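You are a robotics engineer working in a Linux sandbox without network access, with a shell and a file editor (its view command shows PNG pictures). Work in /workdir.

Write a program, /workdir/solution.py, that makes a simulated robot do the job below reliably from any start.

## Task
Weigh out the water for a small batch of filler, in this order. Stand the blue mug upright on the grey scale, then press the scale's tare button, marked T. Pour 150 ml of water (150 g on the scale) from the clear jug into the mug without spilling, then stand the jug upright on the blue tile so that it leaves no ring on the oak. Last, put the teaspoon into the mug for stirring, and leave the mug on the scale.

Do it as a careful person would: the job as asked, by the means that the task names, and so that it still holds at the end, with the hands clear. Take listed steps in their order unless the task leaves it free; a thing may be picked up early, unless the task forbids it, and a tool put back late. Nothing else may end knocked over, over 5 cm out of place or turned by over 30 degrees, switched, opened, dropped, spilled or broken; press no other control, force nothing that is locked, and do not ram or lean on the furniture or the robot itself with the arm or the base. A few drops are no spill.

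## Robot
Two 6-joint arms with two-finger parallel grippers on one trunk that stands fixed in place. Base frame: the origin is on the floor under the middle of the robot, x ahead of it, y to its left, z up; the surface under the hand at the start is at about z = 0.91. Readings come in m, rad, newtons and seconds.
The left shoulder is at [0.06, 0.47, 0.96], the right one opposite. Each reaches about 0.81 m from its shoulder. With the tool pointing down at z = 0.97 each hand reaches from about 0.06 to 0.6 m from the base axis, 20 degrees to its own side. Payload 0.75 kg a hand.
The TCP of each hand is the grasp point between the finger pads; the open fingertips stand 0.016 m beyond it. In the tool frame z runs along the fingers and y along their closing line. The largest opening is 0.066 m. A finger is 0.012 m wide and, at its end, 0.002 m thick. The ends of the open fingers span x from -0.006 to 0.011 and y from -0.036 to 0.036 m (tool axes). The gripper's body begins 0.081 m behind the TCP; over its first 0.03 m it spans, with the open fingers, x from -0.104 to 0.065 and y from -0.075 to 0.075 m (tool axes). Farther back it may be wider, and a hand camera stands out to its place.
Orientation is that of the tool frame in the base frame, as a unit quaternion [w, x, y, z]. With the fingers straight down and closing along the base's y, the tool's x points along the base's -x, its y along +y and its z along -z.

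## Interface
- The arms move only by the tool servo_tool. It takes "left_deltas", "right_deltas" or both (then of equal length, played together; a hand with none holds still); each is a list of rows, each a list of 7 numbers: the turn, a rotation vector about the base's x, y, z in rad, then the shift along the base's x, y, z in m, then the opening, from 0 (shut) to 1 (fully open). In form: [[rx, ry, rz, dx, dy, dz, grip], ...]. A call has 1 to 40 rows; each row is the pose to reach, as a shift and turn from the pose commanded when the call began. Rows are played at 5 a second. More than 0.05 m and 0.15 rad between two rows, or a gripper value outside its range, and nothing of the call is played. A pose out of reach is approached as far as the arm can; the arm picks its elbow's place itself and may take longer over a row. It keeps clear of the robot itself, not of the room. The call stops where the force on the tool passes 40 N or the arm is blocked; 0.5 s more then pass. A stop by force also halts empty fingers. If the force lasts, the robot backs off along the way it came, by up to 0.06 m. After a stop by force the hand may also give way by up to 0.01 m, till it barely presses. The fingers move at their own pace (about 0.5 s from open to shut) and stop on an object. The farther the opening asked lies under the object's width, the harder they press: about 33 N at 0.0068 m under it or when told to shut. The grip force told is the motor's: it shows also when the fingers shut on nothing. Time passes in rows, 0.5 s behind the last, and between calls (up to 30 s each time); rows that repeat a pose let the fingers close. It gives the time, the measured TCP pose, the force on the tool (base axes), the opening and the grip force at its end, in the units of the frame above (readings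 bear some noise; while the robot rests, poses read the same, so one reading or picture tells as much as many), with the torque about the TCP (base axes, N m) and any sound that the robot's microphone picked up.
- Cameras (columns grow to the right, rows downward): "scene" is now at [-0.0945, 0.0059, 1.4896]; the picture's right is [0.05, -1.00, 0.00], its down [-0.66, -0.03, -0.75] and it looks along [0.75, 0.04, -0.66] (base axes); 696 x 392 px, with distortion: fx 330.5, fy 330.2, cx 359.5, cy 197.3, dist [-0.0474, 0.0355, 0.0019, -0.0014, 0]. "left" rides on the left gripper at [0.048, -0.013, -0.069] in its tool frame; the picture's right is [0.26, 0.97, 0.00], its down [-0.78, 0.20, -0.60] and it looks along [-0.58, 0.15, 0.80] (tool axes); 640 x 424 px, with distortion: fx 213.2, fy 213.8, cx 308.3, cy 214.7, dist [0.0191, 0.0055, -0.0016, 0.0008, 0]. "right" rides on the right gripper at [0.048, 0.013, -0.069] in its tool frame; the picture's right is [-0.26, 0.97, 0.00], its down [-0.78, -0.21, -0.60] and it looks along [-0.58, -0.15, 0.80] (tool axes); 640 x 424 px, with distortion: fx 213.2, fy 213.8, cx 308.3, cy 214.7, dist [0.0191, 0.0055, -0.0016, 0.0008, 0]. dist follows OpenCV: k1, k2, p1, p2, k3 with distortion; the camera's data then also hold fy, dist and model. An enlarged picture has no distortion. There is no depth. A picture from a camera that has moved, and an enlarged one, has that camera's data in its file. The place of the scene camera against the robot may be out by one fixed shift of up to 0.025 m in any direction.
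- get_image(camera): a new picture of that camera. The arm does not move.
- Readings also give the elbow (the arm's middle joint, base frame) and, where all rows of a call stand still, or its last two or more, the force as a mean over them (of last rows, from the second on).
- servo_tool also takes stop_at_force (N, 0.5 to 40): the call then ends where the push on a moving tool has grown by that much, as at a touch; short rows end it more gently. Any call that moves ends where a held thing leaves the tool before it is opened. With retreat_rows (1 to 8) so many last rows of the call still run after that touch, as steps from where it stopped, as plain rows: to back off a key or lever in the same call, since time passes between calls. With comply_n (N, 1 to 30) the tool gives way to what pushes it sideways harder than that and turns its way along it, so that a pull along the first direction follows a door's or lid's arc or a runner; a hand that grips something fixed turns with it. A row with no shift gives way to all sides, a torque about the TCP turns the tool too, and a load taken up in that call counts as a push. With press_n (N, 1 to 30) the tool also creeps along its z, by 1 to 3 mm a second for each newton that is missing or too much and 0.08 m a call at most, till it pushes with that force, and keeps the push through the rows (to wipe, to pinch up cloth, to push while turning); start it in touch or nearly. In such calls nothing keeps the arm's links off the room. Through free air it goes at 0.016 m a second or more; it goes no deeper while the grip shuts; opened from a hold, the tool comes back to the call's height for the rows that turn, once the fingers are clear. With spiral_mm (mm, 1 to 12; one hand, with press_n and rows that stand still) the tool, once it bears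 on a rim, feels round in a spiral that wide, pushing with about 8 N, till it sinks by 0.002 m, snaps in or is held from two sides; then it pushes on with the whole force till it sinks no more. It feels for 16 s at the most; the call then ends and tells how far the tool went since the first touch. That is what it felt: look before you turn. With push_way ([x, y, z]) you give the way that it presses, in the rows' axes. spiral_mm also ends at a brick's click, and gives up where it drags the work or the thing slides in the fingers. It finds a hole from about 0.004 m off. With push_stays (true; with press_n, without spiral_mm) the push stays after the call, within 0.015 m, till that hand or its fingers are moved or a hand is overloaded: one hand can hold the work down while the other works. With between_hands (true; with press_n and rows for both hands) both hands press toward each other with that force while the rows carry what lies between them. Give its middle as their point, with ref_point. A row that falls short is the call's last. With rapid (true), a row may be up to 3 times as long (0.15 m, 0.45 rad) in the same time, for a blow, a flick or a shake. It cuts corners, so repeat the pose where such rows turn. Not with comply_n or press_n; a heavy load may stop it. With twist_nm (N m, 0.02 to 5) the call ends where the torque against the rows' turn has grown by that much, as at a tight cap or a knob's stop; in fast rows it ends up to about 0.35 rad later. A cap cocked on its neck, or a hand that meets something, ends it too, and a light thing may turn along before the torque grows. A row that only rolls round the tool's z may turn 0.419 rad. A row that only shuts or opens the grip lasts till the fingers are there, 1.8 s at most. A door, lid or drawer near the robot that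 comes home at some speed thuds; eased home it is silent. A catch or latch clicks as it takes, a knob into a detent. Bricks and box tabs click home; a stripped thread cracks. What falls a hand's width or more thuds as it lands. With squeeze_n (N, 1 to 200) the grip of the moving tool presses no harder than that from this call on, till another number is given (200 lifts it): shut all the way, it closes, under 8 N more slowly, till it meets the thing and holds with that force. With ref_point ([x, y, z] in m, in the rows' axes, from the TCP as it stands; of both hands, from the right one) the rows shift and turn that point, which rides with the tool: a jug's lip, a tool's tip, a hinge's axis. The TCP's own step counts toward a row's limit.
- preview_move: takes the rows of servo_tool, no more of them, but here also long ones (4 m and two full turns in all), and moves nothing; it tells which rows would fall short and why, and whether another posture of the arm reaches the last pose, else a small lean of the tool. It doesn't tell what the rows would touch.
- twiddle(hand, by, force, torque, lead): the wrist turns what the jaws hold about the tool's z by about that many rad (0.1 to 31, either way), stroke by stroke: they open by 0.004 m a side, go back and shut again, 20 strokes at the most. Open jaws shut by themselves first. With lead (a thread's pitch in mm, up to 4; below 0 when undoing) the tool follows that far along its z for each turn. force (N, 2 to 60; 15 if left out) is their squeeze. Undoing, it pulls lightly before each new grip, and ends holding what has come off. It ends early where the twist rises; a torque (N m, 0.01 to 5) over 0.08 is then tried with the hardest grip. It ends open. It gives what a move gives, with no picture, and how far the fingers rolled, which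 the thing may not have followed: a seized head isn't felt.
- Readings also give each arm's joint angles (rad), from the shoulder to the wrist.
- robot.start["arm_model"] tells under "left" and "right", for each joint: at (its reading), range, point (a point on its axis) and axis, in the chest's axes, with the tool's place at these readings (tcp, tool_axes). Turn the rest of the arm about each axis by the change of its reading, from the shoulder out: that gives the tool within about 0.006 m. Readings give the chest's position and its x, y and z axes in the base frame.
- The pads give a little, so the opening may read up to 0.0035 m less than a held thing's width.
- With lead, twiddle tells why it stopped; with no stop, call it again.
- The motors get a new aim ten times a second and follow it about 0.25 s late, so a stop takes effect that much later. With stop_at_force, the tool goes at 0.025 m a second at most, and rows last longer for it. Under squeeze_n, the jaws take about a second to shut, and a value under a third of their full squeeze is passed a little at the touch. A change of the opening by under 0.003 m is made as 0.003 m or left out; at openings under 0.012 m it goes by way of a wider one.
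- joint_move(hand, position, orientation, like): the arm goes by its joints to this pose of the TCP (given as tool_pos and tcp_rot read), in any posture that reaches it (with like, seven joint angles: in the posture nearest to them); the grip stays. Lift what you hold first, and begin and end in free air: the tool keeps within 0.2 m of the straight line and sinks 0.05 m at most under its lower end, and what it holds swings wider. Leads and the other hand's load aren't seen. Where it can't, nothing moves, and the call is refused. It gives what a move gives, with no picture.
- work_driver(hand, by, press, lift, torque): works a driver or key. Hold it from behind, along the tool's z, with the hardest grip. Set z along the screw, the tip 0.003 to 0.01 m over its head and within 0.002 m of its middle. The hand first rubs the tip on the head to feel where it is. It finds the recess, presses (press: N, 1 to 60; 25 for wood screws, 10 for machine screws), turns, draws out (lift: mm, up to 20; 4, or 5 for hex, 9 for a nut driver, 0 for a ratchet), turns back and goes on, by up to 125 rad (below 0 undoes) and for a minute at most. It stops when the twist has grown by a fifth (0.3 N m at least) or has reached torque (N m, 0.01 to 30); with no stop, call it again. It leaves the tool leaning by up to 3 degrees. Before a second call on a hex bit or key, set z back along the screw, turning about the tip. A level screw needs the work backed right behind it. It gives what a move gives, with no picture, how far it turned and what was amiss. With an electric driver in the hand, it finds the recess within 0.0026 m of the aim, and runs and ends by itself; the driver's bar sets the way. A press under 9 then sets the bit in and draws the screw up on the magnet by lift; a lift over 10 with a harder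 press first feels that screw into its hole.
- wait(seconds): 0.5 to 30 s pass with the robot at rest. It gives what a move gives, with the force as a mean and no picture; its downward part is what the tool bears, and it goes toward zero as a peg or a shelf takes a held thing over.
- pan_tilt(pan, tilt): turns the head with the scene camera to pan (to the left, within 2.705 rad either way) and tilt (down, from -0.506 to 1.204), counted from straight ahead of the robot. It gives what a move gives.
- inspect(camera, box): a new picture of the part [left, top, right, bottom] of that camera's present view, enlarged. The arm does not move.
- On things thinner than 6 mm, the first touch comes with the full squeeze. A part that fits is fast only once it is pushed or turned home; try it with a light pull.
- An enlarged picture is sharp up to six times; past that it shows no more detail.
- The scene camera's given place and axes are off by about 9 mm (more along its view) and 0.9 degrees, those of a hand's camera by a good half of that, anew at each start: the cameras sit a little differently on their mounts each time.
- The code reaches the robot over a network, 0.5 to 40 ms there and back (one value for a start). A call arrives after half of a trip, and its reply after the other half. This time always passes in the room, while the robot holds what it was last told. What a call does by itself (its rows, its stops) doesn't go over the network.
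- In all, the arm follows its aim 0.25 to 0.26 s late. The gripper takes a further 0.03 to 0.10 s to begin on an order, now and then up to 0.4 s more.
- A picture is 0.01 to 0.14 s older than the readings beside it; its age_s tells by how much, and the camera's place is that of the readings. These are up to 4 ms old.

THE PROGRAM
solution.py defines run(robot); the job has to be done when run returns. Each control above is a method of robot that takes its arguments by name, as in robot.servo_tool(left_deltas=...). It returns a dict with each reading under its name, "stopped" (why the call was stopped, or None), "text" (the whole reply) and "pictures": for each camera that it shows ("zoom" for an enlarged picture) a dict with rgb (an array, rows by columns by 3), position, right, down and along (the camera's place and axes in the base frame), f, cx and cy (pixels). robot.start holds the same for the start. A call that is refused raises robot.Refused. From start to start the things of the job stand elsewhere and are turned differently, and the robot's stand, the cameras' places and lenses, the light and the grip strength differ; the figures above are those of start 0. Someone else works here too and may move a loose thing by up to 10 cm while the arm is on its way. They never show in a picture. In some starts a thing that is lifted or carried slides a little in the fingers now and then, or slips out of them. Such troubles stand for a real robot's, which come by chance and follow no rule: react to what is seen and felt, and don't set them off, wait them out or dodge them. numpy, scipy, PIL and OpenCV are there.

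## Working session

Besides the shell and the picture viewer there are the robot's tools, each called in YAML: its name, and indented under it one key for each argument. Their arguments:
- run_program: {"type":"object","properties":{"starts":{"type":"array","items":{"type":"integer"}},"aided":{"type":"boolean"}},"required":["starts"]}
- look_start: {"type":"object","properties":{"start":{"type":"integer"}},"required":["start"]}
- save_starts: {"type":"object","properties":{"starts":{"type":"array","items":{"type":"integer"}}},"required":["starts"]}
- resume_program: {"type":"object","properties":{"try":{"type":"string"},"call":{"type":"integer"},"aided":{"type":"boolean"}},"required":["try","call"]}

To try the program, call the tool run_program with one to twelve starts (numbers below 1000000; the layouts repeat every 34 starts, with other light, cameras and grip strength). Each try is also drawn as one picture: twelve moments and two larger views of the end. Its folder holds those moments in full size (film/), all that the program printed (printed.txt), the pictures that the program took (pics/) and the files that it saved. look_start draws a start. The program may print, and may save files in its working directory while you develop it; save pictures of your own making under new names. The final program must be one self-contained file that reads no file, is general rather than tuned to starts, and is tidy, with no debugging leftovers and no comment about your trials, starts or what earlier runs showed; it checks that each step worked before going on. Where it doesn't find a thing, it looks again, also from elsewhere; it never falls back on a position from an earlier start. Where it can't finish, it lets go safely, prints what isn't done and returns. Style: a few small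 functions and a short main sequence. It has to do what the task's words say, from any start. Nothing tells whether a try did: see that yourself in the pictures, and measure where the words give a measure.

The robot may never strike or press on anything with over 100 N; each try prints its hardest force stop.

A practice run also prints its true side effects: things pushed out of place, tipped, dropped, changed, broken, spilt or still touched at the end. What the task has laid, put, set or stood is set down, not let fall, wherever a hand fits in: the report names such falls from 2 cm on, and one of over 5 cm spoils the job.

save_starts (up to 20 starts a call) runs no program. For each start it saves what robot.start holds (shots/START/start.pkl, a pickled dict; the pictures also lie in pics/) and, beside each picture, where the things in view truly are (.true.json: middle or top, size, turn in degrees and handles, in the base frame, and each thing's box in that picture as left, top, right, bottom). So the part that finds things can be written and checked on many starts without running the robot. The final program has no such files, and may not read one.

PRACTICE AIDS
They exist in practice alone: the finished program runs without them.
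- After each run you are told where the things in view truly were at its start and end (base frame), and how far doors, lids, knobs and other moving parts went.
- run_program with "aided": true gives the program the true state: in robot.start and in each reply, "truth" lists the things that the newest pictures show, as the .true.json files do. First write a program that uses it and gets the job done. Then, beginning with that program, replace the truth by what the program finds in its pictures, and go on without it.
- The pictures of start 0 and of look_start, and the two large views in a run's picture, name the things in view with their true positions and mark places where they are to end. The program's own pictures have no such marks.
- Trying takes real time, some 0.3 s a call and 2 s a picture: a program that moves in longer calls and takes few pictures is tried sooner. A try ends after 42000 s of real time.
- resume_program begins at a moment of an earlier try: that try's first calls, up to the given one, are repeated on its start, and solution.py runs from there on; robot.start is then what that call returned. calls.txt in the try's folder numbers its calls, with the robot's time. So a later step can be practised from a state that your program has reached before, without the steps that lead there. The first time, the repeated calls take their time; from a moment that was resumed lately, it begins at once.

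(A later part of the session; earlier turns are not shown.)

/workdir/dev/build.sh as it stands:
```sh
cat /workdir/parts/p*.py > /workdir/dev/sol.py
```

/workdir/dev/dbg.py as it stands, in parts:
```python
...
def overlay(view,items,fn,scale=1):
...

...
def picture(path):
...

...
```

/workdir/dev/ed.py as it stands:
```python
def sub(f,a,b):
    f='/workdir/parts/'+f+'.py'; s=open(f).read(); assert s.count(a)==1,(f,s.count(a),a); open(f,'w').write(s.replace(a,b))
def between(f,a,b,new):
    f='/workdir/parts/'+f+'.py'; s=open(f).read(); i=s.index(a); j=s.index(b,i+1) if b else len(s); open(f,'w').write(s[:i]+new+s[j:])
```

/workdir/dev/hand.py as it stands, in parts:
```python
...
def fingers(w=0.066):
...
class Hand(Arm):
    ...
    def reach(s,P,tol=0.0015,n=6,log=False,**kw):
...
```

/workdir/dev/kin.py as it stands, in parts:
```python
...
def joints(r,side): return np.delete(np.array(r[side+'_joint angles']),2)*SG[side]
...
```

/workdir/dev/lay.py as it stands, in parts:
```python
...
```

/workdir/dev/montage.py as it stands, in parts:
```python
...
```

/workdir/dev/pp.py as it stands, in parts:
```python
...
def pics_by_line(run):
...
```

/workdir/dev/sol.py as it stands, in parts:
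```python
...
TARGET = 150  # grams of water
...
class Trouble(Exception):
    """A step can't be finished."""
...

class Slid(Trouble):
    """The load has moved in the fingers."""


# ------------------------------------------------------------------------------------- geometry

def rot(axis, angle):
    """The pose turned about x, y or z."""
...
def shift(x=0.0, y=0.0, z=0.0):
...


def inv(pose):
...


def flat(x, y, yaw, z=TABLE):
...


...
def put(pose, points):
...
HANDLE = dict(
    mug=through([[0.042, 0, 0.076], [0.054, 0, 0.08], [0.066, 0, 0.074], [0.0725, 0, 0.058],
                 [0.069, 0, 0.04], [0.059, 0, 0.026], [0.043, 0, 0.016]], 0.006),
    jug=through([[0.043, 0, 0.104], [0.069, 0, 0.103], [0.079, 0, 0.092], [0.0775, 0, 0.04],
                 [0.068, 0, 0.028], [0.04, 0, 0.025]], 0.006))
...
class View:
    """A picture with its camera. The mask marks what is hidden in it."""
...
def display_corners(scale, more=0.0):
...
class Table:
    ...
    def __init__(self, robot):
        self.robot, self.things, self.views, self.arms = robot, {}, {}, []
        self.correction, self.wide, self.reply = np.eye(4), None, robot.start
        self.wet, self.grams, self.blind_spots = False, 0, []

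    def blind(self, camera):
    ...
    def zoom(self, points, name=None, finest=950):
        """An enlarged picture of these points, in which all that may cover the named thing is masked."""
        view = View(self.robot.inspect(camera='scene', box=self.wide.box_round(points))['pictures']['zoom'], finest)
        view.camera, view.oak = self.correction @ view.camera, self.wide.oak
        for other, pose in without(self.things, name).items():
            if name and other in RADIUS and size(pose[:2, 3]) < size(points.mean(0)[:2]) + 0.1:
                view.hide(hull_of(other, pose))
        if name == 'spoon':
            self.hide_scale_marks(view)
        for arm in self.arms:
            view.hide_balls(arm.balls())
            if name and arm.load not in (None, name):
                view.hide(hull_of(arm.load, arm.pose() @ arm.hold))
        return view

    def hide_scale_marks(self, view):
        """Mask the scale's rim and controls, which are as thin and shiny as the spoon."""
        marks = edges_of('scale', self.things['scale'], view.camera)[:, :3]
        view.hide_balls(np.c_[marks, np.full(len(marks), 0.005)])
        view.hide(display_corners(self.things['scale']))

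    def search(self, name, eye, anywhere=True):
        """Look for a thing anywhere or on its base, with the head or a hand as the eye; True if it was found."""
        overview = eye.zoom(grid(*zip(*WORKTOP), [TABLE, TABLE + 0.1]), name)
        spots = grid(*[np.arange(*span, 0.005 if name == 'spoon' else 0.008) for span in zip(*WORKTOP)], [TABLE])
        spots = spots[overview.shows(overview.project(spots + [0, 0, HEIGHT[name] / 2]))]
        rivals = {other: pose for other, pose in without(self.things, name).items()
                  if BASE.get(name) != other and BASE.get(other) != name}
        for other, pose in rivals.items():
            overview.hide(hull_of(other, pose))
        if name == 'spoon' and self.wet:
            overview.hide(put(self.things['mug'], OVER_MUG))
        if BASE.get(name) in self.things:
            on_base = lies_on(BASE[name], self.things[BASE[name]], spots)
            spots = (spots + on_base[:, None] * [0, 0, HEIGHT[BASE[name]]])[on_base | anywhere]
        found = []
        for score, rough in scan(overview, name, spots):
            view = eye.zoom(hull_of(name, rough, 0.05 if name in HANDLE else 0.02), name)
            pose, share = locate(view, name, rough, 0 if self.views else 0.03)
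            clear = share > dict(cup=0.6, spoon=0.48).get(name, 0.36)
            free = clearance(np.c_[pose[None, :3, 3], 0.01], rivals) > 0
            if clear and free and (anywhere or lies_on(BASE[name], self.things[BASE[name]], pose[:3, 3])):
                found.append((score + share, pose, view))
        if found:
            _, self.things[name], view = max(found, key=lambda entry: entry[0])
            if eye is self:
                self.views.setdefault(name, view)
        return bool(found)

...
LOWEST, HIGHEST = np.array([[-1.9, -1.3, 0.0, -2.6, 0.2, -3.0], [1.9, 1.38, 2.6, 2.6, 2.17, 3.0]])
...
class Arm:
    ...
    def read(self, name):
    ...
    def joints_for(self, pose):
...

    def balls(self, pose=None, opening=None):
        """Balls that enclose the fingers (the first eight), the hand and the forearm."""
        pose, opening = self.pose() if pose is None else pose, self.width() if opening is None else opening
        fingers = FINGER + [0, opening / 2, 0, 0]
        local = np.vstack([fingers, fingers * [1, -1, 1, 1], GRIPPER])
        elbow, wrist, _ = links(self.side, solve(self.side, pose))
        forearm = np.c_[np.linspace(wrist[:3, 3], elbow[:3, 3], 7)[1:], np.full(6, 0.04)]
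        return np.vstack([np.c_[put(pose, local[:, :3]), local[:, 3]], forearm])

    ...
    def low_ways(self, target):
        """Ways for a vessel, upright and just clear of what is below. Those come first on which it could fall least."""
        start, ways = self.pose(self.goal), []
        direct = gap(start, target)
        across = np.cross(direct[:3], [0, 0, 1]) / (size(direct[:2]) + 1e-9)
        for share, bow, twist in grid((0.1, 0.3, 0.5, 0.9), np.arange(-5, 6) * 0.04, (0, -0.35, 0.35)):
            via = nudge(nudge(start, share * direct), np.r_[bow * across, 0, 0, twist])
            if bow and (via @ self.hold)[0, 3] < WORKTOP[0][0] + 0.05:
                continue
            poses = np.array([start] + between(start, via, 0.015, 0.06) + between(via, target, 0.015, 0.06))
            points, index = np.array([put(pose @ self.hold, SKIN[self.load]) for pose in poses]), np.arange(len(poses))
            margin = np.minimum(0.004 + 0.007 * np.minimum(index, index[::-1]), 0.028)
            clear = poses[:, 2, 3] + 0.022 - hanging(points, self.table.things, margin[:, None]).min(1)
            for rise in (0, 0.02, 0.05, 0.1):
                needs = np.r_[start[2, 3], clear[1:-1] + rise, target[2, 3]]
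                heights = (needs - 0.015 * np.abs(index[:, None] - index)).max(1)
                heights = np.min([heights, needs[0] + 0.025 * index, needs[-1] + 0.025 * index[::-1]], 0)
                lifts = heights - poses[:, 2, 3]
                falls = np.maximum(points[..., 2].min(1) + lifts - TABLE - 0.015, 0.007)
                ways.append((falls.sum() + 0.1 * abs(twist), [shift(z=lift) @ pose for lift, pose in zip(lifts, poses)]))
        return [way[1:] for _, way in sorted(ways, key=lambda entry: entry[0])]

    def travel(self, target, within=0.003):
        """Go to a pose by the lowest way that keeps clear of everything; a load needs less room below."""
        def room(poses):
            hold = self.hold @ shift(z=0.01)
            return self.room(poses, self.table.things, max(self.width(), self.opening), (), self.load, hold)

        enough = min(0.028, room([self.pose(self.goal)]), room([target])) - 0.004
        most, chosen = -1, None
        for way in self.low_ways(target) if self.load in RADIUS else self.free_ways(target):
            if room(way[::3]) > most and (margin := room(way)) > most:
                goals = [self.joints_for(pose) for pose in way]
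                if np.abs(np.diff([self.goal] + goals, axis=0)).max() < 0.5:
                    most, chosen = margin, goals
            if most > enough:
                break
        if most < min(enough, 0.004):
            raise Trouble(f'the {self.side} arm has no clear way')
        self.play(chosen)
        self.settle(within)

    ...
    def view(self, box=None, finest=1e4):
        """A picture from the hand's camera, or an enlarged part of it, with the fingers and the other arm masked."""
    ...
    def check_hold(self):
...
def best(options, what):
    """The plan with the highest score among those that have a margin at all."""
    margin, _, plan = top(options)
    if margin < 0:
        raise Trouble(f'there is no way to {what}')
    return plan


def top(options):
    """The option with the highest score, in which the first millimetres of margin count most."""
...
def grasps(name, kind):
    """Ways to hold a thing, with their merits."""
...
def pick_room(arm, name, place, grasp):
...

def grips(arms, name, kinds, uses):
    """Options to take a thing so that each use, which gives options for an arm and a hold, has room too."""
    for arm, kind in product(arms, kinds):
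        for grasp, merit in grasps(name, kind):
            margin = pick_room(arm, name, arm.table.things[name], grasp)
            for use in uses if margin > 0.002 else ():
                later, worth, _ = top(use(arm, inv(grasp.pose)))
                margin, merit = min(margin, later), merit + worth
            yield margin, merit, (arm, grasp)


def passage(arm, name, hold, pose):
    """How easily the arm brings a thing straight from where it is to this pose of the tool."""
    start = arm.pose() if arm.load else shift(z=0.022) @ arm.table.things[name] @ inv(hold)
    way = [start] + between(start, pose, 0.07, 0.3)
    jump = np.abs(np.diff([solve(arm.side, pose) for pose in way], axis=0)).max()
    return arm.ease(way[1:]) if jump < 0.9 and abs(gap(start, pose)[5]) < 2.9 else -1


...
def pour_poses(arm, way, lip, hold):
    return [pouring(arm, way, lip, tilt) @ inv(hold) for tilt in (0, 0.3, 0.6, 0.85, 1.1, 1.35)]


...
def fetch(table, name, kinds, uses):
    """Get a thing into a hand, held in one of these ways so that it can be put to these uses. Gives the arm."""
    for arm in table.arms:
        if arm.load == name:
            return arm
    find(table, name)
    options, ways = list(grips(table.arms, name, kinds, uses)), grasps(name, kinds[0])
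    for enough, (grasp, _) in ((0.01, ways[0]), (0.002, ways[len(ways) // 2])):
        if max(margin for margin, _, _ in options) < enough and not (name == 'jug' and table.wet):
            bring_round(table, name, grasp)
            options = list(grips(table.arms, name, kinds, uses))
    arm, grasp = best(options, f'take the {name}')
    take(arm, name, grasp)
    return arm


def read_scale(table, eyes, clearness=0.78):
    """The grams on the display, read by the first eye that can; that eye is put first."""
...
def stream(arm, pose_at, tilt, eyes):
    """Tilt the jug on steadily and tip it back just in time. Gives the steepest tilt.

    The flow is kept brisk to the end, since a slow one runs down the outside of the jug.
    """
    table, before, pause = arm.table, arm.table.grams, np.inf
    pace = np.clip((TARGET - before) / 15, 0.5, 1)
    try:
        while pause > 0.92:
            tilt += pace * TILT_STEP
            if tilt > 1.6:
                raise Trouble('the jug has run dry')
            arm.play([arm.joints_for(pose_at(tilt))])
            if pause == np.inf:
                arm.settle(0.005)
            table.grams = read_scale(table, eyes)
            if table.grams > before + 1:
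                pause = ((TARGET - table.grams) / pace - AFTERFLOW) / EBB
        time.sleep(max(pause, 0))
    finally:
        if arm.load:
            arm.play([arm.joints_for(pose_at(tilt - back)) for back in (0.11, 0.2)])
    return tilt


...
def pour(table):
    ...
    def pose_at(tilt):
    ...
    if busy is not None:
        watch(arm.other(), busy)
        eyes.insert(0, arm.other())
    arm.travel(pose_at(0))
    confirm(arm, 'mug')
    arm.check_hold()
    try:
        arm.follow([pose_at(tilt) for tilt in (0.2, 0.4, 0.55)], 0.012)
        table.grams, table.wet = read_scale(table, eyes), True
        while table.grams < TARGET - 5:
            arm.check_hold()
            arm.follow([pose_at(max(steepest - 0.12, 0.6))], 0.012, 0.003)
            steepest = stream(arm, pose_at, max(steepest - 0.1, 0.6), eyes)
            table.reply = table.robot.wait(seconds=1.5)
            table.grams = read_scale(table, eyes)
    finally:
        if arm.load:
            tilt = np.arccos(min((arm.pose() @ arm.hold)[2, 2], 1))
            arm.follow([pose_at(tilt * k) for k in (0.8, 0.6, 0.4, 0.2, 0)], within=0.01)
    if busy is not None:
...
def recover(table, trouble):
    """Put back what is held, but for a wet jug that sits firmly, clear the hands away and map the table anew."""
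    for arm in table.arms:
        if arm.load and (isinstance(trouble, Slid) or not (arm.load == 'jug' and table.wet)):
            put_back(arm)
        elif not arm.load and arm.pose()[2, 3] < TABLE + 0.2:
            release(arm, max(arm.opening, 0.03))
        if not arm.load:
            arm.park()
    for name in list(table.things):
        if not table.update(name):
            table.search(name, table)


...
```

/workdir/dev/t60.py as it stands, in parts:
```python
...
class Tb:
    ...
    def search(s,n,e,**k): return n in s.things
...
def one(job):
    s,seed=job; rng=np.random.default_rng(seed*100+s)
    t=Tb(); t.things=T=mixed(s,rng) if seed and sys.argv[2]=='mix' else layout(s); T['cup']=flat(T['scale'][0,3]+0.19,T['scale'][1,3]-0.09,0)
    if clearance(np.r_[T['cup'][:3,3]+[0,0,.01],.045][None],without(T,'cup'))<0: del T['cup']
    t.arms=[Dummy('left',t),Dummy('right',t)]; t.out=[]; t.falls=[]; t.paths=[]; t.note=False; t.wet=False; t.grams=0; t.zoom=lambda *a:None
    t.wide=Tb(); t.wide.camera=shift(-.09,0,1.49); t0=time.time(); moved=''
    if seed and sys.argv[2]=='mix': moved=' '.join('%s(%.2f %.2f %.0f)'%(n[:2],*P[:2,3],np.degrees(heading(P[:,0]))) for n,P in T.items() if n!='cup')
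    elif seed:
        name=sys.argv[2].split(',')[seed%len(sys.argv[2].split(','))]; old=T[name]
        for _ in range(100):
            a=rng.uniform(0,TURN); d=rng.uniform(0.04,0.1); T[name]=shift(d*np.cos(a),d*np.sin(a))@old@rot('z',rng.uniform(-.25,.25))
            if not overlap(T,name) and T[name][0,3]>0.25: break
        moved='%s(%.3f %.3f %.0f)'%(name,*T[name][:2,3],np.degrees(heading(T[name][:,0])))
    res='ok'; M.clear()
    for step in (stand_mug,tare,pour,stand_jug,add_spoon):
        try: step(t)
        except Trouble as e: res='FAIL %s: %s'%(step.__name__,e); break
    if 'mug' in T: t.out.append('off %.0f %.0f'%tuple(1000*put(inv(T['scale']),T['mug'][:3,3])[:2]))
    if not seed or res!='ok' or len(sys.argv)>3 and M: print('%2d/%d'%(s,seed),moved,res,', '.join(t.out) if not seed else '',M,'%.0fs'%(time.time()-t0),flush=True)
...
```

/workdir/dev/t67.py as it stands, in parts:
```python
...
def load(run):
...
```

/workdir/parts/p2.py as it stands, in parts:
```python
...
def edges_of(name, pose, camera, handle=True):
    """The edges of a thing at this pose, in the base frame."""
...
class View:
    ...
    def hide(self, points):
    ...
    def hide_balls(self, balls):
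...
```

```bash
cd /workdir && cat > dev/t86.py <<'EOF'
import pickle,numpy as np,glob,sys,re
sys.path.insert(0,'dev'); from sol import LOWEST,HIGHEST
np.set_printoptions(precision=2,suppress=True,linewidth=200)
for run in sorted(glob.glob('runs/05[3-9]_start*')+glob.glob('runs/06*_start*')):
    try: f=open(run+'/joints.pkl','rb'); L=open(run+'/log.txt').read().split('\n')
    except: continue
    ns=[int(a.split()[0]) for a,b in zip(L,L[2:]) if 'read_display' in b and 'servo_tool' in a and ' n1 ' in a]
    G=[]
    while True:
        try: d=pickle.load(f)
        except EOFError: break
        if d['load']=='jug' and d['n'] in ns: G.append(d['goal'])
    if G:
        G=np.array(G); m=np.minimum(G-LOWEST,HIGHEST-G).min(0); print(run[5:],len(G),'margin',m,'last',G[-1])
EOF
python dev/t86.py; L=runs/056_start154/log.txt; awk '/STEP put/{f=1} f' $L | grep -v "get_image\|register \[\|-- match" | cut -c1-150 | sed -n 25,75p
```

```text
053_start10 28 margin [1.   0.62 0.94 0.87 0.35 1.97] last [-0.9   0.76  0.94  1.73  0.77 -0.55]
053_start103 28 margin [1.05 0.42 0.74 0.55 0.38 1.74] last [-0.85  0.96  0.74  2.05  0.68 -0.9 ]
053_start106 29 margin [1.08 0.41 0.77 0.31 0.52 1.81] last [-0.82  0.97  0.82  2.29  0.88 -1.05]
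053_start13 28 margin [0.91 0.49 0.78 0.77 0.5  1.77] last [-0.99  0.89  0.78  1.83  0.83 -0.64]
053_start17 30 margin [1.06 0.51 0.83 0.11 0.21 1.59] last [-0.75  0.87  0.93 -2.49  0.67  1.37]
053_start19 27 margin [1.03 0.5  0.72 0.84 0.01 2.39] last [-0.87  0.83  0.8   1.76  0.3  -0.61]
053_start34 28 margin [0.97 0.62 1.04 0.09 0.18 1.47] last [-0.84  0.76  1.18 -2.51  0.8   1.51]
053_start37 28 margin [1.11 0.68 1.07 0.52 0.2  1.81] last [-0.79  0.7   1.1   2.08  0.63 -0.95]
053_start43 29 margin [1.19 0.73 0.81 1.77 0.45 2.18] last [-0.39  0.6   0.94 -0.25  0.65  0.82]
053_start52 27 margin [1.21 0.69 0.92 1.43 0.14 2.44] last [-0.69  0.67  0.94  1.17  0.44  0.06]
053_start69 28 margin [1.05 0.33 0.61 0.46 0.48 1.8 ] last [-0.85  1.05  0.62  2.14  0.75 -0.94]
053_start71 27 margin [1.01 0.55 0.85 0.78 0.36 1.99] last [-0.89  0.83  0.85  1.82  0.73 -0.61]
054_start108 31 margin [0.81 1.06 1.25 1.71 0.37 2.08] last [-0.65  0.3   1.29 -0.89  0.76 -0.28]
054_start109 28 margin [1.11 0.53 0.87 0.79 0.6  1.88] last [-0.65  0.85  0.87 -1.81  1.06  0.68]
054_start110 27 margin [1.13 0.53 0.86 0.66 0.42 1.82] last [-0.77  0.85  0.86  1.94  0.74 -0.74]
054_start111 27 margin [1.16 0.74 0.81 1.97 0.39 2.04] last [-0.74  0.64  0.81  0.63  0.75  0.49]
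054_start112 27 margin [0.96 0.58 1.02 0.53 0.65 1.65] last [-0.94  0.8   1.02  2.07  0.99 -0.99]
054_start113 27 margin [1.21 0.72 0.94 1.8  0.22 1.88] last [-0.69  0.61  0.96  0.8   0.46  0.45]
054_start114 29 margin [1.01 0.54 0.86 0.61 0.3  1.77] last [-0.73  0.84  0.86  1.59  0.5  -1.15]
054_start115 28 margin [0.91 0.47 0.79 0.68 0.53 1.84] last [-0.99  0.91  0.79  1.92  0.85 -0.75]
054_start116 28 margin [0.87 0.51 0.79 0.93 0.88 1.77] last [-1.03  0.87  0.79  1.67  1.29 -0.67]
054_start117 29 margin [0.73 0.76 0.9  1.75 0.08 1.97] last [-0.91  0.62  0.9  -0.85  0.58 -0.46]
054_start17 29 margin [0.97 0.33 0.55 0.86 0.74 1.89] last [-0.93  1.05  0.55  1.74  1.04 -0.51]
054_start19 29 margin [0.86 0.35 0.58 0.78 0.68 1.77] last [-1.04  1.03  0.58  1.82  0.97 -0.61]
055_start118 29 margin [1.1  0.45 0.89 0.43 0.72 1.55] last [-0.73  0.93  0.93 -2.17  1.11  1.15]
055_start119 29 margin [0.98 0.37 0.74 0.55 0.85 1.71] last [-0.92  1.01  0.74  2.05  1.09 -0.87]
055_start120 27 margin [1.25 0.63 0.86 1.09 0.01 2.08] last [-0.65  0.68  0.98  1.51  0.29 -0.23]
055_start121 29 margin [0.94 0.52 0.84 0.59 0.4  1.4 ] last [-0.96  0.86  0.84  2.01  0.67 -0.83]
055_start136 28 margin [0.97 0.62 1.09 0.03 0.18 1.41] last [-0.84  0.76  1.21 -2.57  0.81  1.55]
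055_start138 27 margin [1.04 0.79 1.01 1.33 0.49 2.37] last [-0.86  0.59  1.01  1.27  1.07 -0.26]
055_start139 28 margin [1.02 0.52 0.86 0.61 0.46 1.73] last [-0.88  0.86  0.86  1.99  0.8  -0.77]
055_start140 28 margin [1.13 0.51 0.77 0.8  0.21 2.08] last [-0.77  0.87  0.77  1.8   0.6  -0.48]
055_start141 28 margin [0.99 0.42 0.66 0.94 0.9  1.88] last [-0.91  0.96  0.66  1.66  1.27 -0.51]
055_start142 31 margin [0.93 0.73 0.64 1.81 0.55 2.67] last [-0.58  0.65  0.64 -0.79  1.55 -0.33]
055_start143 28 margin [1.09 0.59 1.   0.65 0.58 1.83] last [-0.68  0.79  1.   -1.95  0.98  0.85]
055_start144 29 margin [1.13 0.49 0.82 0.7  0.49 1.83] last [-0.77  0.89  0.82  1.9   0.82 -0.77]
056_start145 27 margin [1.22 0.73 0.79 1.93 0.52 2.3 ] last [-0.68  0.65  0.79  0.67  0.84  0.47]
056_start146 28 margin [0.93 0.53 0.87 0.79 0.72 1.75] last [-0.97  0.85  0.87  1.81  1.06 -0.65]
056_start147 27 margin [1.15 0.7  0.86 1.59 0.24 2.48] last [-0.75  0.68  0.86  1.01  0.68  0.27]
056_start148 28 margin [1.07 0.51 0.82 0.46 0.22 2.  ] last [-0.83  0.87  0.88  2.14  0.69 -0.97]
056_start149 28 margin [0.86 0.53 0.78 0.97 0.6  2.09] last [-1.04  0.85  0.78  1.63  1.02 -0.47]
056_start151 29 margin [0.75 0.57 0.86 1.05 0.81 1.92] last [-1.15  0.81  0.86  1.55  1.29 -0.6 ]
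056_start152 26 margin [1.17 0.5  0.91 0.71 0.88 1.81] last [-0.66  0.88  0.92 -1.89  1.21  0.9 ]
056_start153 28 margin [1.04 0.39 0.7  0.47 0.67 1.74] last [-0.86  0.99  0.76  2.13  0.93 -0.99]
056_start154 28 margin [1.21 0.52 0.47 1.98 0.34 2.21] last [-0.69  0.86  0.47  0.62  0.78  0.7 ]
056_start155 27 margin [0.9  0.43 0.71 0.74 0.31 1.71] last [-1.    0.95  0.71  1.86  0.81 -0.67]
056_start170 39 margin [ 0.96  0.59  1.12 -0.31  0.16  1.09] last [-0.86  0.79  1.24 -2.91  1.01  1.65]
258 servo_tool t253.7 l n1 p[399.2  77.2 938.2] F[ 19.5 -16.7   2.9] w29.9
259 servo_tool t254.5 l n1 p[398.   77.  930.8] F[-1.7  1.7  3.6] w29.9
260 servo_tool t255.2 l n1 p[398.   76.8 927.8] F[ 4.2 -2.8  6.1] w29.9
261 servo_tool t255.9 l n1 p[398.5  76.6 927.4] F[12.5 -8.6 17.6] w28.8
   -- descend [ -1.3  -1.4   1.4 -10.9   4.    3.1]
262 servo_tool t256.7 l n1 p[398.2  76.8 927.4] F[ 3.9 -3.4  2.7] w29.3
263 inspect scene
   -- register  n41 [ 0.7  0.   1.4  4.6 -4.7  4.6]
265 servo_tool t257.9 l n1 p[398.8  76.3 927.3] F[ 5.9 -5.3  0.3] w6.8
266 servo_tool t259.1 l n3 p[398.4  76.9 941.7] F[ -2.6   1.6 -10.1] w6.8 H[30  2  1] t1 f924
267 servo_tool t259.8 l n1 p[399.1  76.8 945.5] F[ -2.1   1.7 -10. ] w6.8 H[31  2  0] t0 f928
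   -- track 0 (396 99 929 y56 t1) ERR [-2.5 -1.5  1.3] yaw 56 tilt 0
   >> set_down
269 servo_tool t263.3 l n15 p[352.7 118.4 955.9] F[-20.2  21.8  -5.1] w6.8 H[33  5  1] t2 f930
270 servo_tool t264.1 l n1 p[351.8 119.6 943.6] F[ 21.5 -22.8   2. ] w6.8 H[34  6  1] t1 f920
271 servo_tool t264.8 l n1 p[352.1 119.5 949.9] F[-3.1  2.5 -8.8] w6.8 H[34  6  2] t1 f927
   -- track 0 (354 103 929 y-34 t1) ERR [-3.5  3.2  0.9] yaw -34 tilt 1
273 servo_tool t265.5 l n1 p[350.9 119.3 940.8] F[ 15.7 -17.1   3. ] w6.8 H[34  5  2] t1 f917
274 servo_tool t266.2 l n1 p[351.7 119.5 942.7] F[ -0.8   1.  -10.4] w6.8 H[34  5  1] t1 f920
275 servo_tool t266.9 l n1 p[352.8 120.  944.6] F[ 0.6 -0.8 -7.1] w6.8 H[33  5  1] t1 f922
276 servo_tool t267.6 l n1 p[351.9 120.6 936.4] F[ 10.5 -11.1   4.1] w6.8 H[34  5  1] t1 f914
277 servo_tool t268.4 l n1 p[351.4 121.3 932.3] F[ 8.3 -8.2  5.2] w6.8 H[34  5  1] t1 f910
278 servo_tool t269.1 l n1 p[351.5 121.3 931. ] F[ 16.5 -17.7  14.8] w6.8 H[34  5  1] t1 f910
279 servo_tool t269.8 l n1 p[351.4 121.4 931. ] F[ 14.7 -16.2  16.9] w6.8 H[34  5  1] t1 f910
   -- descend [-1.1  2.5  0.3 -3.9 -7.  -7.4]
   >> release
280 servo_tool t270.5 l n1 p[352.9 124.  931.5] F[ 10.5 -11.9   1.4] w33.8
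281 servo_tool t272.6 l n8 p[ 364.5  114.4 1009.8] F[-23.1  25.4 -10.2] w33.8
282 servo_tool t281.2 l n40 p[ 352.7  493.8 1188.9] F[12.8 -0.3 13.2] w33.8
283 servo_tool t282.9 l n6 p[ 318.2  524.8 1197.8] F[10.8  3.2 13. ] w33.8
284 inspect scene
   -- locate spoon (353 101 910 y-33 t0) 0.67
   -- update spoon True (353 101 910 y-33 t0)
   >> take spoon
285 servo_tool t290.1 l n29 p[ 338.5  131.  1043.1] F[-8.7 13.4 -5.1] w29.9
286 servo_tool t290.9 l n1 p[ 338.5  129.2 1037. ] F[-10.2  13.   -6.3] w29.9
287 inspect scene
   -- register  n146 [ 0.2 -2.2  0.4 15.1 -5.9 -2.2]
   -- locate spoon (353 101 910 y-33 t0) 0.55
289 servo_tool t293.8 l n8 p[349.3 122.7 964.5] F[ 1.9 -3.7  6.6] w29.9
290 servo_tool t294.5 l n1 p[348.4 120.8 963.3] F[-11.6  14.5  -5.1] w29.9
291 inspect scene
   -- register  n99 [-0.8  0.1  0.4  4.4 -4.2  1.4]
293 servo_tool t296.6 l n4 p[350.5 119.6 944.6] F[ 2.5 -2.9  7.2] w29.9
294 servo_tool t297.3 l n1 p[349.8 120.2 936.1] F[ 1.6 -2.5  7.7] w29.9
295 servo_tool t298.0 l n1 p[349.3 121.1 932. ] F[ 2.3 -2.6  6.6] w29.9
296 servo_tool t298.7 l n1 p[350.  120.1 928.6] F[ 1.7 -0.8  9.6] w29.9
297 servo_tool t299.4 l n1 p[350.1 120.  928.5] F[ 5.7 -8.1 18.2] w30.1
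   -- descend [-1.   0.9 -1.8 -4.2 -2.1  4.1]
298 servo_tool t300.1 l n1 p[350.  120.  928.5] F[  8.9 -11.    4.7] w30.1
299 inspect scene
```

```bash
cd /workdir && L=runs/056_start154/log.txt; awk '/STEP put/{f=1} f' $L | grep -v "get_image\|register \[\|-- match" | cut -c1-150 | sed -n 75,135p; cat dev/pp.py
```

```text
299 inspect scene
   -- register  n97 [ 2.1 -0.1 -1.2 -4.  -1.4 -5.5]
301 servo_tool t301.7 l n1 p[350.2 119.7 928.6] F[  8.7 -10.    4.9] w6.7
302 servo_tool t302.9 l n3 p[348.6 120.9 946.9] F[-1.6  0.6 -9.5] w6.7 H[-28  -5  16] t17 f923
303 servo_tool t303.6 l n1 p[351.  120.9 951.1] F[-1.6  1.3 -9.7] w6.7 H[-29  -4  16] t18 f927
   -- track 0 (352 103 931 y-33 t0) ERR [-5.5  0.4 -0.8] yaw -31 tilt 18
305 servo_tool t312.2 l n40 p[ 611.4   37.9 1178.6] F[-24.4  12.7  -7.1] w6.7 H[-25  -5  11] t89 f1081
306 servo_tool t313.1 l n2 p[ 612.6   38.5 1152.5] F[ 27.3 -14.9   4.1] w6.7 H[-26  -6  12] t89 f1055
307 servo_tool t313.8 l n1 p[ 600.8   32.6 1156.4] F[ 26.9 -14.3   3.4] w6.7 H[-26  -6  12] t89 f1059
308 servo_tool t314.5 l n1 p[ 600.    32.1 1155.8] F[ 25.2 -13.1   1.3] w6.7 H[-26  -7  12] t89 f1058
309 servo_tool t315.2 l n1 p[ 599.1   30.9 1155.3] F[ 5.7 -1.4  6.7] w6.7 H[-26  -7  11] t89 f1057
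310 servo_tool t316.0 l n1 p[ 599.4   30.6 1150.7] F[-9.4  5.7 -1.1] w6.7 H[-26  -7  11] t88 f1052
311 servo_tool t316.7 l n1 p[ 600.5   32.7 1150.3] F[-5.1  1.5  2.5] w6.7 H[-25  -7  11] t88 f1052
312 inspect scene
   -- register  n43 [ 4.3 -0.8  7.1 14.8 10.1  6.3]
314 servo_tool t318.0 l n1 p[ 600.7   32.9 1149.9] F[-5.1  2.1  1.8] w6.7 H[-26  -7  11] t88 f1051
315 servo_tool t318.7 l n1 p[ 598.9   30.3 1149.6] F[ 6.4 -2.9  4.7] w6.7 H[-26  -6  11] t88 f1051
316 servo_tool t320.0 l n4 p[ 598.    30.3 1122.6] F[ 7.5 -4.5  5.2] w6.7 H[-27  -8  11] t88 f1022
317 servo_tool t321.3 l n4 p[ 597.3   32.3 1097.8] F[ 6.3 -3.2  4.7] w6.7 H[-28  -9  11] t88 f997
318 servo_tool t322.2 l n1 p[ 595.6   30.8 1094.9] F[-19.   10.8  -1.1] w6.7 H[-28  -9  11] t87 f994
319 servo_tool t322.9 l n1 p[ 597.    31.3 1093.6] F[-16.8   8.7   0.5] w6.7 H[-29  -8  11] t87 f993
320 servo_tool t323.7 l n1 p[ 597.6   31.2 1092. ] F[-16.8   9.9   0.6] w6.7 H[-28  -9  11] t87 f991
321 servo_tool t324.4 l n1 p[ 597.7   30.  1091.4] F[-18.6  13.   -1.6] w6.7 H[-28  -9  11] t87 f990
322 servo_tool t325.2 l n1 p[ 597.9   30.4 1090.9] F[ 21.8 -13.1  -2.5] w6.7 H[-28  -9  11] t87 f990
323 servo_tool t326.5 l n4 p[ 596.2   31.5 1060.1] F[ 3.2 -1.   4.7] w6.7 H[-29 -10  11] t87 f958
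324 servo_tool t327.5 l n1 p[ 595.4   27.6 1062.8] F[-18.4  11.9   0.4] w6.7 H[-29 -10  10] t87 f961
325 servo_tool t328.2 l n1 p[ 595.7   28.4 1063.2] F[ 19.9 -13.5  -4.1] w6.7 H[-29  -9  11] t87 f961
326 servo_tool t328.9 l n1 p[ 595.7   29.6 1061.5] F[ 21.1 -14.2  -4.3] w6.7 H[-30  -9  11] t87 f959
327 servo_tool t329.7 l n1 p[ 595.9   29.7 1063.6] F[-0.9  0.5 -8.1] w6.7 H[-30  -9  11] t87 f961
328 servo_tool t330.4 l n1 p[ 596.1   29.4 1064.8] F[-2.1  0.7 -6.4] w6.7 H[-29 -10  11] t87 f963
329 servo_tool t331.5 l n3 p[ 594.8   29.8 1048.2] F[ 2.1 -3.1  5.4] w6.7 H[-30 -10  11] t87 f945
330 servo_tool t332.2 l n1 p[ 595.2   29.6 1046. ] F[ 1.7 -2.7  5. ] w6.7 H[-30 -10  11] t87 f943
331 servo_tool t332.9 l n1 p[ 595.1   29.8 1044.3] F[ 3.8 -3.1  5.3] w6.7 H[-31  -9  10] t87 f941
332 servo_tool t333.8 l n1 p[ 594.    29.1 1045. ] F[-14.    8.3   1.3] w6.7 H[-30  -9  11] t87 f942
333 servo_tool t334.6 l n1 p[ 594.7   28.9 1046.5] F[-18.6  10.3   1.3] w6.7 H[-31 -10  10] t87 f944
334 servo_tool t335.3 l n1 p[ 594.3   28.2 1046.6] F[-13.7   9.7   1.1] w6.7 H[-30 -10  10] t87 f944
335 servo_tool t336.2 l n2 p[ 593.7   29.3 1037.2] F[ 4.1 -3.1  6.2] w6.7 H[-32 -10  10] t87 f934
336 servo_tool t336.9 l n1 p[ 593.4   28.4 1036.8] F[-15.3  11.2   3.3] w6.7 H[-31 -10  10] t87 f934
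337 servo_tool t337.7 l n1 p[ 593.2   27.4 1036.6] F[-16.   10.8   3.7] w6.7 H[-31 -11   9] t86 f933
338 servo_tool t338.4 l n1 p[ 594.    27.6 1036.5] F[ 5.3 -2.3  6.9] w6.7 H[-31 -10   9] t86 f933
339 servo_tool t339.1 l n1 p[ 594.    27.7 1036.5] F[ 4.1 -2.6  9.4] w6.7 H[-31 -10   9] t86 f933
340 servo_tool t339.9 l n1 p[ 594.9   28.5 1036.5] F[12.1 -6.1  8.8] w6.5 H[-31 -10  10] t87 f933
   >> release
341 servo_tool t340.6 l n1 p[ 591.8   30.  1032.9] F[-2.6  2.5  2.8] w23.8
342 servo_tool t342.7 l n8 p[ 564.2   66.1 1073. ] F[ 19.1 -12.2  -2.3] w23.6
343 servo_tool t348.6 l n27 p[ 322.   506.3 1183.3] F[10.   0.6  7.6] w23.6
344 inspect scene
   -- locate mug (593 37 928 y-139 t0) 0.63
   -- update mug True (593 37 928 y-139 t0)
   >> weigh
345 inspect scene
   -- read_display 0.93 177
346 inspect scene
347 inspect scene
   -- locate spoon (644 133 928 y167 t0) 0.28
348 inspect scene
   -- locate spoon (698 118 928 y-22 t0) 0.31
349 inspect scene
   -- locate spoon (641 -10 928 y-167 t0) 0.55
   -- search spoon (641 -10 928 y-167 t0)
   >> recover
"""pictures of a run by log line"""
import glob,re
def pics_by_line(run):
    log=open(run+'/log.txt').read().split('\n')
    pics=sorted(glob.glob(run+'/pics/*_zoom.png'),key=lambda p:int(p.split('/')[-1].split('_')[0]))
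    ins=[i for i,l in enumerate(log) if re.match(r'\d+ inspect',l)]
    assert len(ins)==len(pics)
    return log,dict(zip(ins,pics))
```

```bash
cd /workdir && python - <<'EOF'
import sys,pickle; sys.path.insert(0,'dev')
import sol,dbg; from sol import *; from pp import *
run='runs/056_start154'; log,P=pics_by_line(run)
i=[k for k,l in enumerate(log) if l.startswith('349 inspect')][0]
table,_,n=pickle.load(open(run+'/ck_add_spoon.pkl','rb'))
v=View(dbg.picture(P[i]),950); v.camera=table.correction@v.camera
table.hide_scale_marks(v)
dbg.overlay(v,[('spoon',flat(.641,-.010,np.radians(-167),.928))],'/tmp/a.png',2)
cv2.imwrite('/tmp/b.png',cv2.resize(v.rgb[...,::-1],None,fx=2,fy=2))
EOF
python dev/montage.py /tmp/m.png 2 1 /tmp/a.png /tmp/b.png
```

```text
(no output)
```

View /tmp/m.png

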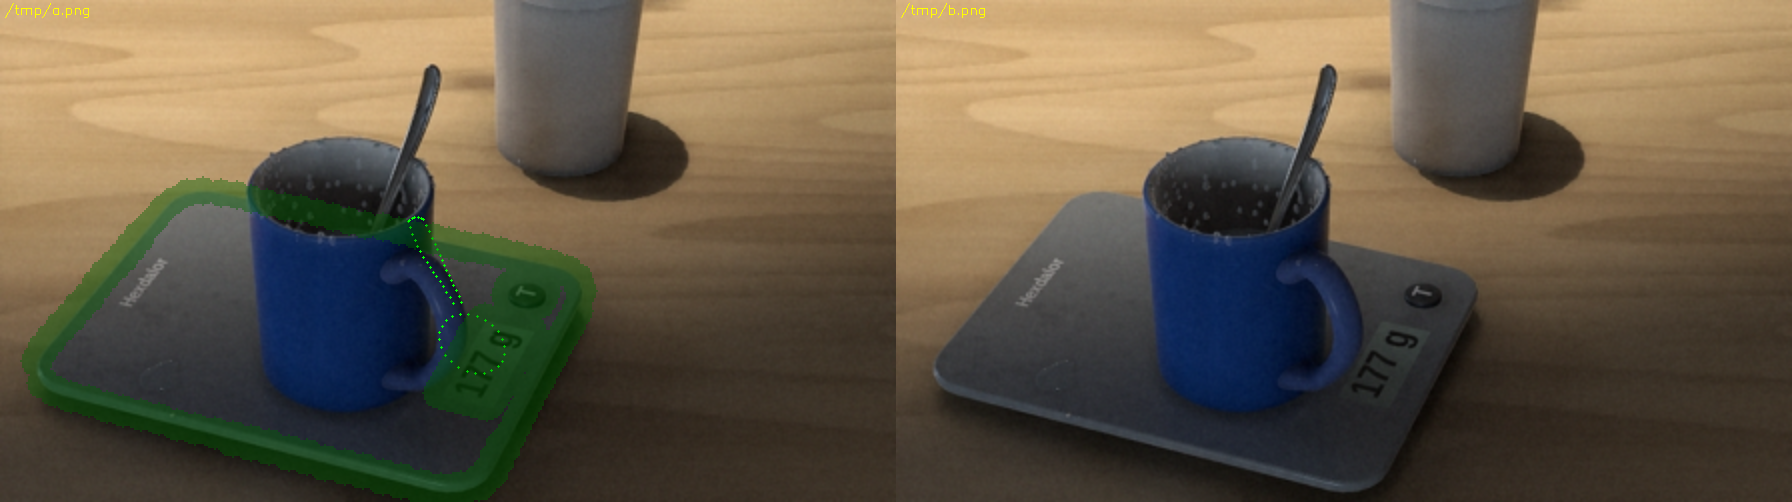

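```bash
cd /workdir && python - <<'EOF'
import sys; sys.path.insert(0,'dev')
from ed import *
sub('p3','''            self.hide_scale_marks(view)
''','''            self.hide_lookalikes(view)
''')
between('p3','    def hide_scale_marks(self, view):','    def search(self','''    def hide_lookalikes(self, view):
        """Mask the handles and the scale's rim and controls, which are as thin and shiny as the spoon."""
        marks = edges_of('scale', self.things['scale'], view.camera)[:, :3]
        view.hide_balls(np.c_[marks, np.full(len(marks), 0.005)])
        view.hide(display_corners(self.things['scale']))
        for name in HANDLE.keys() & self.things.keys():
            view.hide_balls(np.c_[put(self.things[name], HANDLE[name]), np.full(len(HANDLE[name]), 0.008)])

''')
sub('p1','''class Slid(Trouble):
    """The load has moved in the fingers."""
''','''class Slid(Trouble):
    """The load has moved in the fingers."""


class NoWay(Trouble):
    """The arm lacks the room or the reach."""
''')
sub('p6','''        raise Trouble(f'there is no way to {what}')''','''        raise NoWay(f'there is no way to {what}')''')
between('p6','def grips(arms, name, kinds, uses):','def passage(','''def grips(arms, name, kinds, uses):
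    """Options to take a thing so that each use, which gives options for an arm and a hold, has room too.

    No hold turns out quite as planned, so a use that leaves few options has little margin.
    """
    for arm, kind in product(arms, kinds):
        for grasp, merit in grasps(name, kind):
            margin = pick_room(arm, name, arm.table.things[name], grasp)
            for use in uses if margin > 0.002 else ():
                options = [option for option in use(arm, inv(grasp.pose)) if option[0] > 0.002]
                later, worth, _ = top(options)
                margin, merit = min(margin, later, 0.003 * len(options)), merit + worth
            yield margin, merit, (arm, grasp)


''')
sub('p5','''                ways.append((falls.sum() + 0.1 * abs(twist), [shift(z=lift) @ pose for lift, pose in zip(lifts, poses)]))
''','''                way = [shift(z=lift) @ pose for lift, pose in zip(lifts, poses)]
                ways.append((falls.sum() + 0.1 * abs(twist), way))
''')
sub('p5','''            raise Trouble(f'the {self.side} arm has no clear way')''','''            raise NoWay(f'the {self.side} arm has no clear way')''')
EOF
sh dev/build.sh; OMP_NUM_THREADS=1 timeout 550 python dev/t60.py "[0]" | tail -22
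```

```text
 0/0  ok r mug p0.75, n18 32/41, l jug p0.50 loop+1.72, n24 34/53, n36 43/125, r spoon p1.40, off -0 14 [] 5s
 1/0  ok r mug p0.75, n16 22/22, r mug p0.75, n23 35/41, l jug p1.20, n13 22/22, l jug p0.35 loop-1.92, n16 25/53, n10 31/41, r spoon p1.40, off -42 -28 [] 7s
 2/0  ok r mug p1.45, n32 22/22, r mug p0.75, n18 35/41, l jug p0.70 loop-1.72, n23 33/53, n10 36/41, l spoon p1.40, off -0 14 [] 9s
 3/0  ok r mug p0.90, n14 33/41, l jug p1.45, n36 22/22, l jug p0.35 loop-1.72, n20 32/53, n13 35/41, r spoon p1.40, off 42 0 [] 10s
 4/0  ok r mug p1.20, n25 22/22, r mug p0.60, n19 35/41, l jug p0.35 loop-1.72, n20 28/53, n16 29/41, l spoon p1.57, off -21 21 [] 6s
 5/0  ok r mug p0.75, n19 34/41, l jug p1.20, n28 22/22, l jug p0.35 loop-1.72, n14 30/53, n14 30/41, r spoon p1.40, off 0 14 [] 8s
 6/0  ok r mug p1.45, n25 22/22, r mug p0.75, n22 32/41, l jug p0.70 loop+1.72, n30 30/53, n30 39/41, l spoon p1.40, off 0 14 [] 9s
 7/0  ok r mug p0.90, n16 32/41, l jug p0.50 loop+1.72, n22 39/53, n34 33/45, r spoon p1.40, off 42 0 [] 6s
 9/0  ok r mug p1.05, n26 22/22, r mug p0.60, n17 37/41, l jug p0.70 loop-1.92, n24 31/53, n14 32/41, l spoon p1.57, off 0 14 [] 7s
 8/0  ok r mug p1.45, n29 22/22, r mug p0.75, n15 35/41, l jug p1.45, n18 22/22, l jug p0.35 loop-1.72, n20 29/53, n12 33/41, r spoon p1.40, off 7 -14 [] 10s
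10/0  ok r mug p0.90, n18 34/41, l jug p0.50 loop-1.72, n23 28/53, n20 30/41, l spoon p1.40, off -0 14 [] 5s
11/0  ok r mug p0.75, n13 38/41, l jug p0.50 loop-1.72, n22 28/53, n13 36/41, r spoon p1.40, off 0 14 [] 5s
12/0  ok r mug p0.90, n14 38/41, l jug p0.35 loop-1.72, n30 28/53, n16 33/41, r spoon p1.57, off 0 14 [] 5s
13/0  ok r mug p1.05, n23 34/41, l jug p1.20, n44 22/22, l jug p0.35 loop-1.72, n18 31/53, n12 33/41, r spoon p1.40, off 0 21 [] 8s
14/0  ok r mug p0.90, n18 38/41, l jug p1.45, n19 22/22, l jug p0.50 loop-1.72, n18 29/53, n14 33/41, l spoon p1.00, off 0 14 [] 9s
16/0  ok r mug p0.90, n18 33/41, l jug p0.50 loop+1.72, n24 29/53, n36 29/41, r spoon p1.40, off 21 -7 [] 6s
15/0  ok r mug p1.20, n18 36/41, l jug p1.45, n42 22/22, l jug p0.35 loop-1.72, n12 31/53, n16 32/41, r spoon p1.40, off 0 14 [] 10s
18/0  ok r mug p0.60, n22 30/41, l jug p1.45, n12 22/22, l jug p0.50 loop-1.72, n18 32/53, n14 35/41, l spoon p1.40, off -42 -28 [] 6s
17/0  ok r mug p1.05, n27 22/22, r mug p0.75, n19 34/41, l jug p1.20, n26 22/22, l jug p0.35 loop-1.72, n16 25/53, n12 28/38, r spoon p1.40, off -42 -28 [] 9s
19/0  ok r mug p1.20, n22 34/41, l jug p1.45, n28 22/22, l jug p0.35 loop-1.72, n21 26/53, n6 31/38, r spoon p1.40, off -42 -28 [] 8s
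20 of 20 falls mean 30 >50: 0.02 >70: 0.00 n 79
```

```bash
cd /workdir && python - <<'EOF'
import sys; sys.path.insert(0,'dev')
from ed import *
sub('p6','''for tilt in (0, 0.3, 0.6, 0.85, 1.1, 1.35)]''','''for tilt in (0, 0.3, 0.6, 0.85, 1.15, 1.47)]''')
sub('p3','''        self.wet, self.grams, self.blind_spots = False, 0, []
''','''        self.wet, self.grams, self.blind_spots, self.useless_holds = False, 0, [], []
''')
sub('p7','''    """Get a thing into a hand, held in one of these ways so that it can be put to these uses. Gives the arm."""
''','''    """Get a thing into a hand, held in one of these ways so that it can be put to these uses. Gives the arm.

    Each hold of it that has proved useless raises the margin below which it is brought round first.
    """
''')
sub('p7','''    for enough, (grasp, _) in ((0.01, ways[0]), (0.002, ways[len(ways) // 2])):
''','''    wanted = 0.01 + 0.02 * table.useless_holds.count(name)
    for enough, (grasp, _) in ((wanted, ways[0]), (0.002, ways[len(ways) // 2])):
''')
sub('p7','''        table.grams, table.wet = read_scale(table, eyes), True
        while table.grams < TARGET - 5:
            arm.check_hold()
''','''        table.grams = read_scale(table, eyes)
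        while table.grams < TARGET - 5:
            arm.check_hold()
            if not arm.reaches(pose_at(1.3)):
                raise NoWay(f'the {arm.side} wrist has no room to tilt the jug')
            table.wet = True
''')
sub('p5','''    def balls(self, pose=None, opening=None):''','''    def reaches(self, pose):
        joints = self.joints_for(pose)
        return np.abs(joints - np.clip(joints, LOWEST, HIGHEST)).max() < 0.03

    def balls(self, pose=None, opening=None):''')
sub('p7','''    """Put back what is held, but for a wet jug that sits firmly, clear the hands away and map the table anew."""
    for arm in table.arms:
        if arm.load and (isinstance(trouble, Slid) or not (arm.load == 'jug' and table.wet)):
''','''    """Put back what is held, but for a wet jug that sits well, clear the hands away and map the table anew."""
    for arm in table.arms:
        if arm.load and isinstance(trouble, NoWay):
            table.useless_holds.append(arm.load)
        if arm.load and (isinstance(trouble, (Slid, NoWay)) or not (arm.load == 'jug' and table.wet)):
''')
EOF
sed -i 's/t.wet=False; t.grams=0;/t.wet=False; t.useless_holds=[]; t.grams=0;/' dev/t60.py
sh dev/build.sh; python dev/lint.py; OMP_NUM_THREADS=1 timeout 550 python dev/t60.py "[0]" | tail -22; python dev/t85.py 056_start150 056_start170
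```

```text
unused ['_', '__init__']
undefined []
zoom unused locals {'name'}
1769 lines; longest 120 over 120: 0
 0/0  ok r mug p0.75, n18 32/41, l jug p0.50 loop+1.72, n24 34/53, n36 43/125, r spoon p1.40, off -0 14 [] 6s
 1/0  ok r mug p0.75, n16 22/22, r mug p0.75, n23 35/41, l jug p1.20, n13 22/22, l jug p0.35 loop-1.92, n16 25/53, n10 31/41, r spoon p1.40, off -42 -28 [] 8s
 2/0  ok r mug p1.45, n32 22/22, r mug p0.75, n18 35/41, l jug p0.70 loop-1.72, n27 33/53, n12 36/41, l spoon p1.40, off -0 14 [] 10s
 3/0  ok r mug p0.90, n14 33/41, l jug p1.45, n36 22/22, l jug p0.50 loop-1.92, n21 32/53, n14 35/41, r spoon p1.40, off 42 0 [] 10s
 4/0  ok r mug p1.20, n25 22/22, r mug p0.60, n19 35/41, l jug p0.35 loop-1.72, n20 28/53, n16 29/41, l spoon p1.57, off -21 21 [] 6s
 5/0  ok r mug p0.75, n19 34/41, l jug p1.20, n28 22/22, l jug p0.35 loop-1.72, n14 30/53, n14 30/41, r spoon p1.40, off 0 14 [] 8s
 6/0  ok r mug p1.45, n25 22/22, r mug p0.75, n22 32/41, l jug p0.70 loop+1.72, n30 30/53, n30 39/41, l spoon p1.40, off 0 14 [] 9s
 7/0  ok r mug p0.90, n16 32/41, l jug p0.50 loop+1.72, n22 39/53, n34 33/45, r spoon p1.40, off 42 0 [] 6s
 9/0  ok r mug p1.05, n26 22/22, r mug p0.60, n17 37/41, l jug p0.70 loop-1.92, n24 31/53, n14 32/41, l spoon p1.57, off 0 14 [] 7s
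 8/0  ok r mug p1.45, n29 22/22, r mug p0.75, n15 35/41, l jug p1.45, n18 22/22, l jug p0.35 loop-1.72, n20 29/53, n12 33/41, r spoon p1.40, off 7 -14 [] 11s
10/0  ok r mug p0.90, n18 34/41, l jug p0.50 loop-1.72, n23 28/53, n20 30/41, l spoon p1.40, off -0 14 [] 5s
11/0  ok r mug p0.75, n13 38/41, l jug p0.50 loop-1.72, n22 28/53, n13 36/41, r spoon p1.40, off 0 14 [] 5s
12/0  ok r mug p0.90, n14 38/41, l jug p0.35 loop-1.72, n30 27/53, n16 32/41, r spoon p1.57, off 0 14 [] 5s
13/0  ok r mug p1.05, n23 34/41, l jug p1.20, n44 22/22, l jug p0.35 loop-1.72, n18 31/53, n12 33/41, r spoon p1.40, off 0 21 [] 7s
14/0  ok r mug p0.90, n18 38/41, l jug p1.45, n19 22/22, l jug p0.50 loop-1.72, n18 29/53, n14 33/41, l spoon p1.00, off 0 14 [] 8s
16/0  ok r mug p0.90, n18 33/41, l jug p0.50 loop+1.72, n24 29/53, n36 29/41, r spoon p1.40, off 21 -7 [] 6s
15/0  ok r mug p1.20, n18 36/41, l jug p1.45, n42 22/22, l jug p0.70 loop-1.72, n17 35/53, n14 33/41, r spoon p1.40, off 0 14 [] 10s
18/0  ok r mug p0.60, n22 30/41, l jug p1.45, n12 22/22, l jug p0.50 loop-1.72, n18 32/53, n14 35/41, l spoon p1.40, off -42 -28 [] 7s
17/0  ok r mug p1.05, n27 22/22, r mug p0.75, n19 34/41, l jug p1.20, n26 22/22, l jug p0.35 loop-1.72, n16 25/53, n12 28/38, r spoon p1.40, off -42 -28 [] 10s
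19/0  ok r mug p1.20, n22 34/41, l jug p1.45, n28 22/22, l jug p0.35 loop-1.72, n21 26/53, n6 31/38, r spoon p1.40, off -42 -28 [] 8s
20 of 20 falls mean 30 >50: 0.02 >70: 0.00 n 79
056_start150 {'scale': (array([ 0.5, -0.1]), 7), 'jug': (array([0.3, 0.1]), 149), 'tile': (array([0.6, 0.3]), 86), 'cup': (array([ 0.7, -0.1]), 171), 'spoon': (array([ 0.4, -0.1]), -97), 'mug': (array([ 0.5, -0. ]), -160)}
left az 1.72 pitch 0.35 pick 35 pour -1000 (n0 max -1000) merit 0.000 tile 35 None
left az 1.72 pitch 0.50 pick 33 pour 6 (n1 max 6) merit -0.014 tile 35 [ 51. 220.]
left az 1.72 pitch 0.70 pick 27 pour -1000 (n0 max -1000) merit 0.000 tile 35 None
left az 1.92 pitch 0.35 pick 35 pour -1000 (n0 max -1000) merit 0.000 tile 35 None
left az 1.92 pitch 0.50 pick 35 pour 3 (n1 max 3) merit -0.014 tile 35 [ 53. 220.]
left az 1.92 pitch 0.70 pick 35 pour 6 (n1 max 6) merit -0.014 tile 35 [ 51. 220.]
056_start170 {'scale': (array([ 0.5, -0.1]), 100), 'jug': (array([0.4, 0.2]), -170), 'tile': (array([0.6, 0.2]), 17), 'cup': (array([ 0.7, -0.1]), 171), 'spoon': (array([ 0.3, -0. ]), 156), 'mug': (array([ 0.5, -0.1]), -170)}
left az 1.72 pitch 0.35 pick 27 pour -1000 (n0 max -1000) merit 0.000 tile 35 None
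left az 1.72 pitch 0.50 pick 33 pour 26 (n2 max 26) merit -0.014 tile 35 [ 39. 220.]
left az 1.72 pitch 0.70 pick 27 pour 3 (n1 max 3) merit -0.014 tile 35 [ 48. 220.]
left az 1.92 pitch 0.35 pick 16 pour -1000 (n0 max -1000) merit 0.000 tile 35 None
left az 1.92 pitch 0.50 pick 15 pour -1000 (n0 max -1000) merit 0.000 tile 35 None
left az 1.92 pitch 0.70 pick 16 pour 8 (n2 max 8) merit -0.014 tile 35 [ 39. 220.]
right az -1.72 pitch 0.35 pick 35 pour 34 (n5 max 34) merit -0.010 tile -1000 [338. 154.]
right az -1.72 pitch 0.50 pick 18 pour 34 (n8 max 34) merit -0.015 tile -1000 [326. 140.]
right az -1.92 pitch 0.35 pick 9 pour 19 (n3 max 19) merit -0.015 tile -1000 [334. 140.]
right az -1.92 pitch 0.50 pick 18 pour 10 (n8 max 25) merit -0.002 tile -1000 [317. 180.]
right az -1.92 pitch 0.70 pick 4 pour 33 (n15 max 34) merit -0.006 tile -1000 [318. 167.]
```

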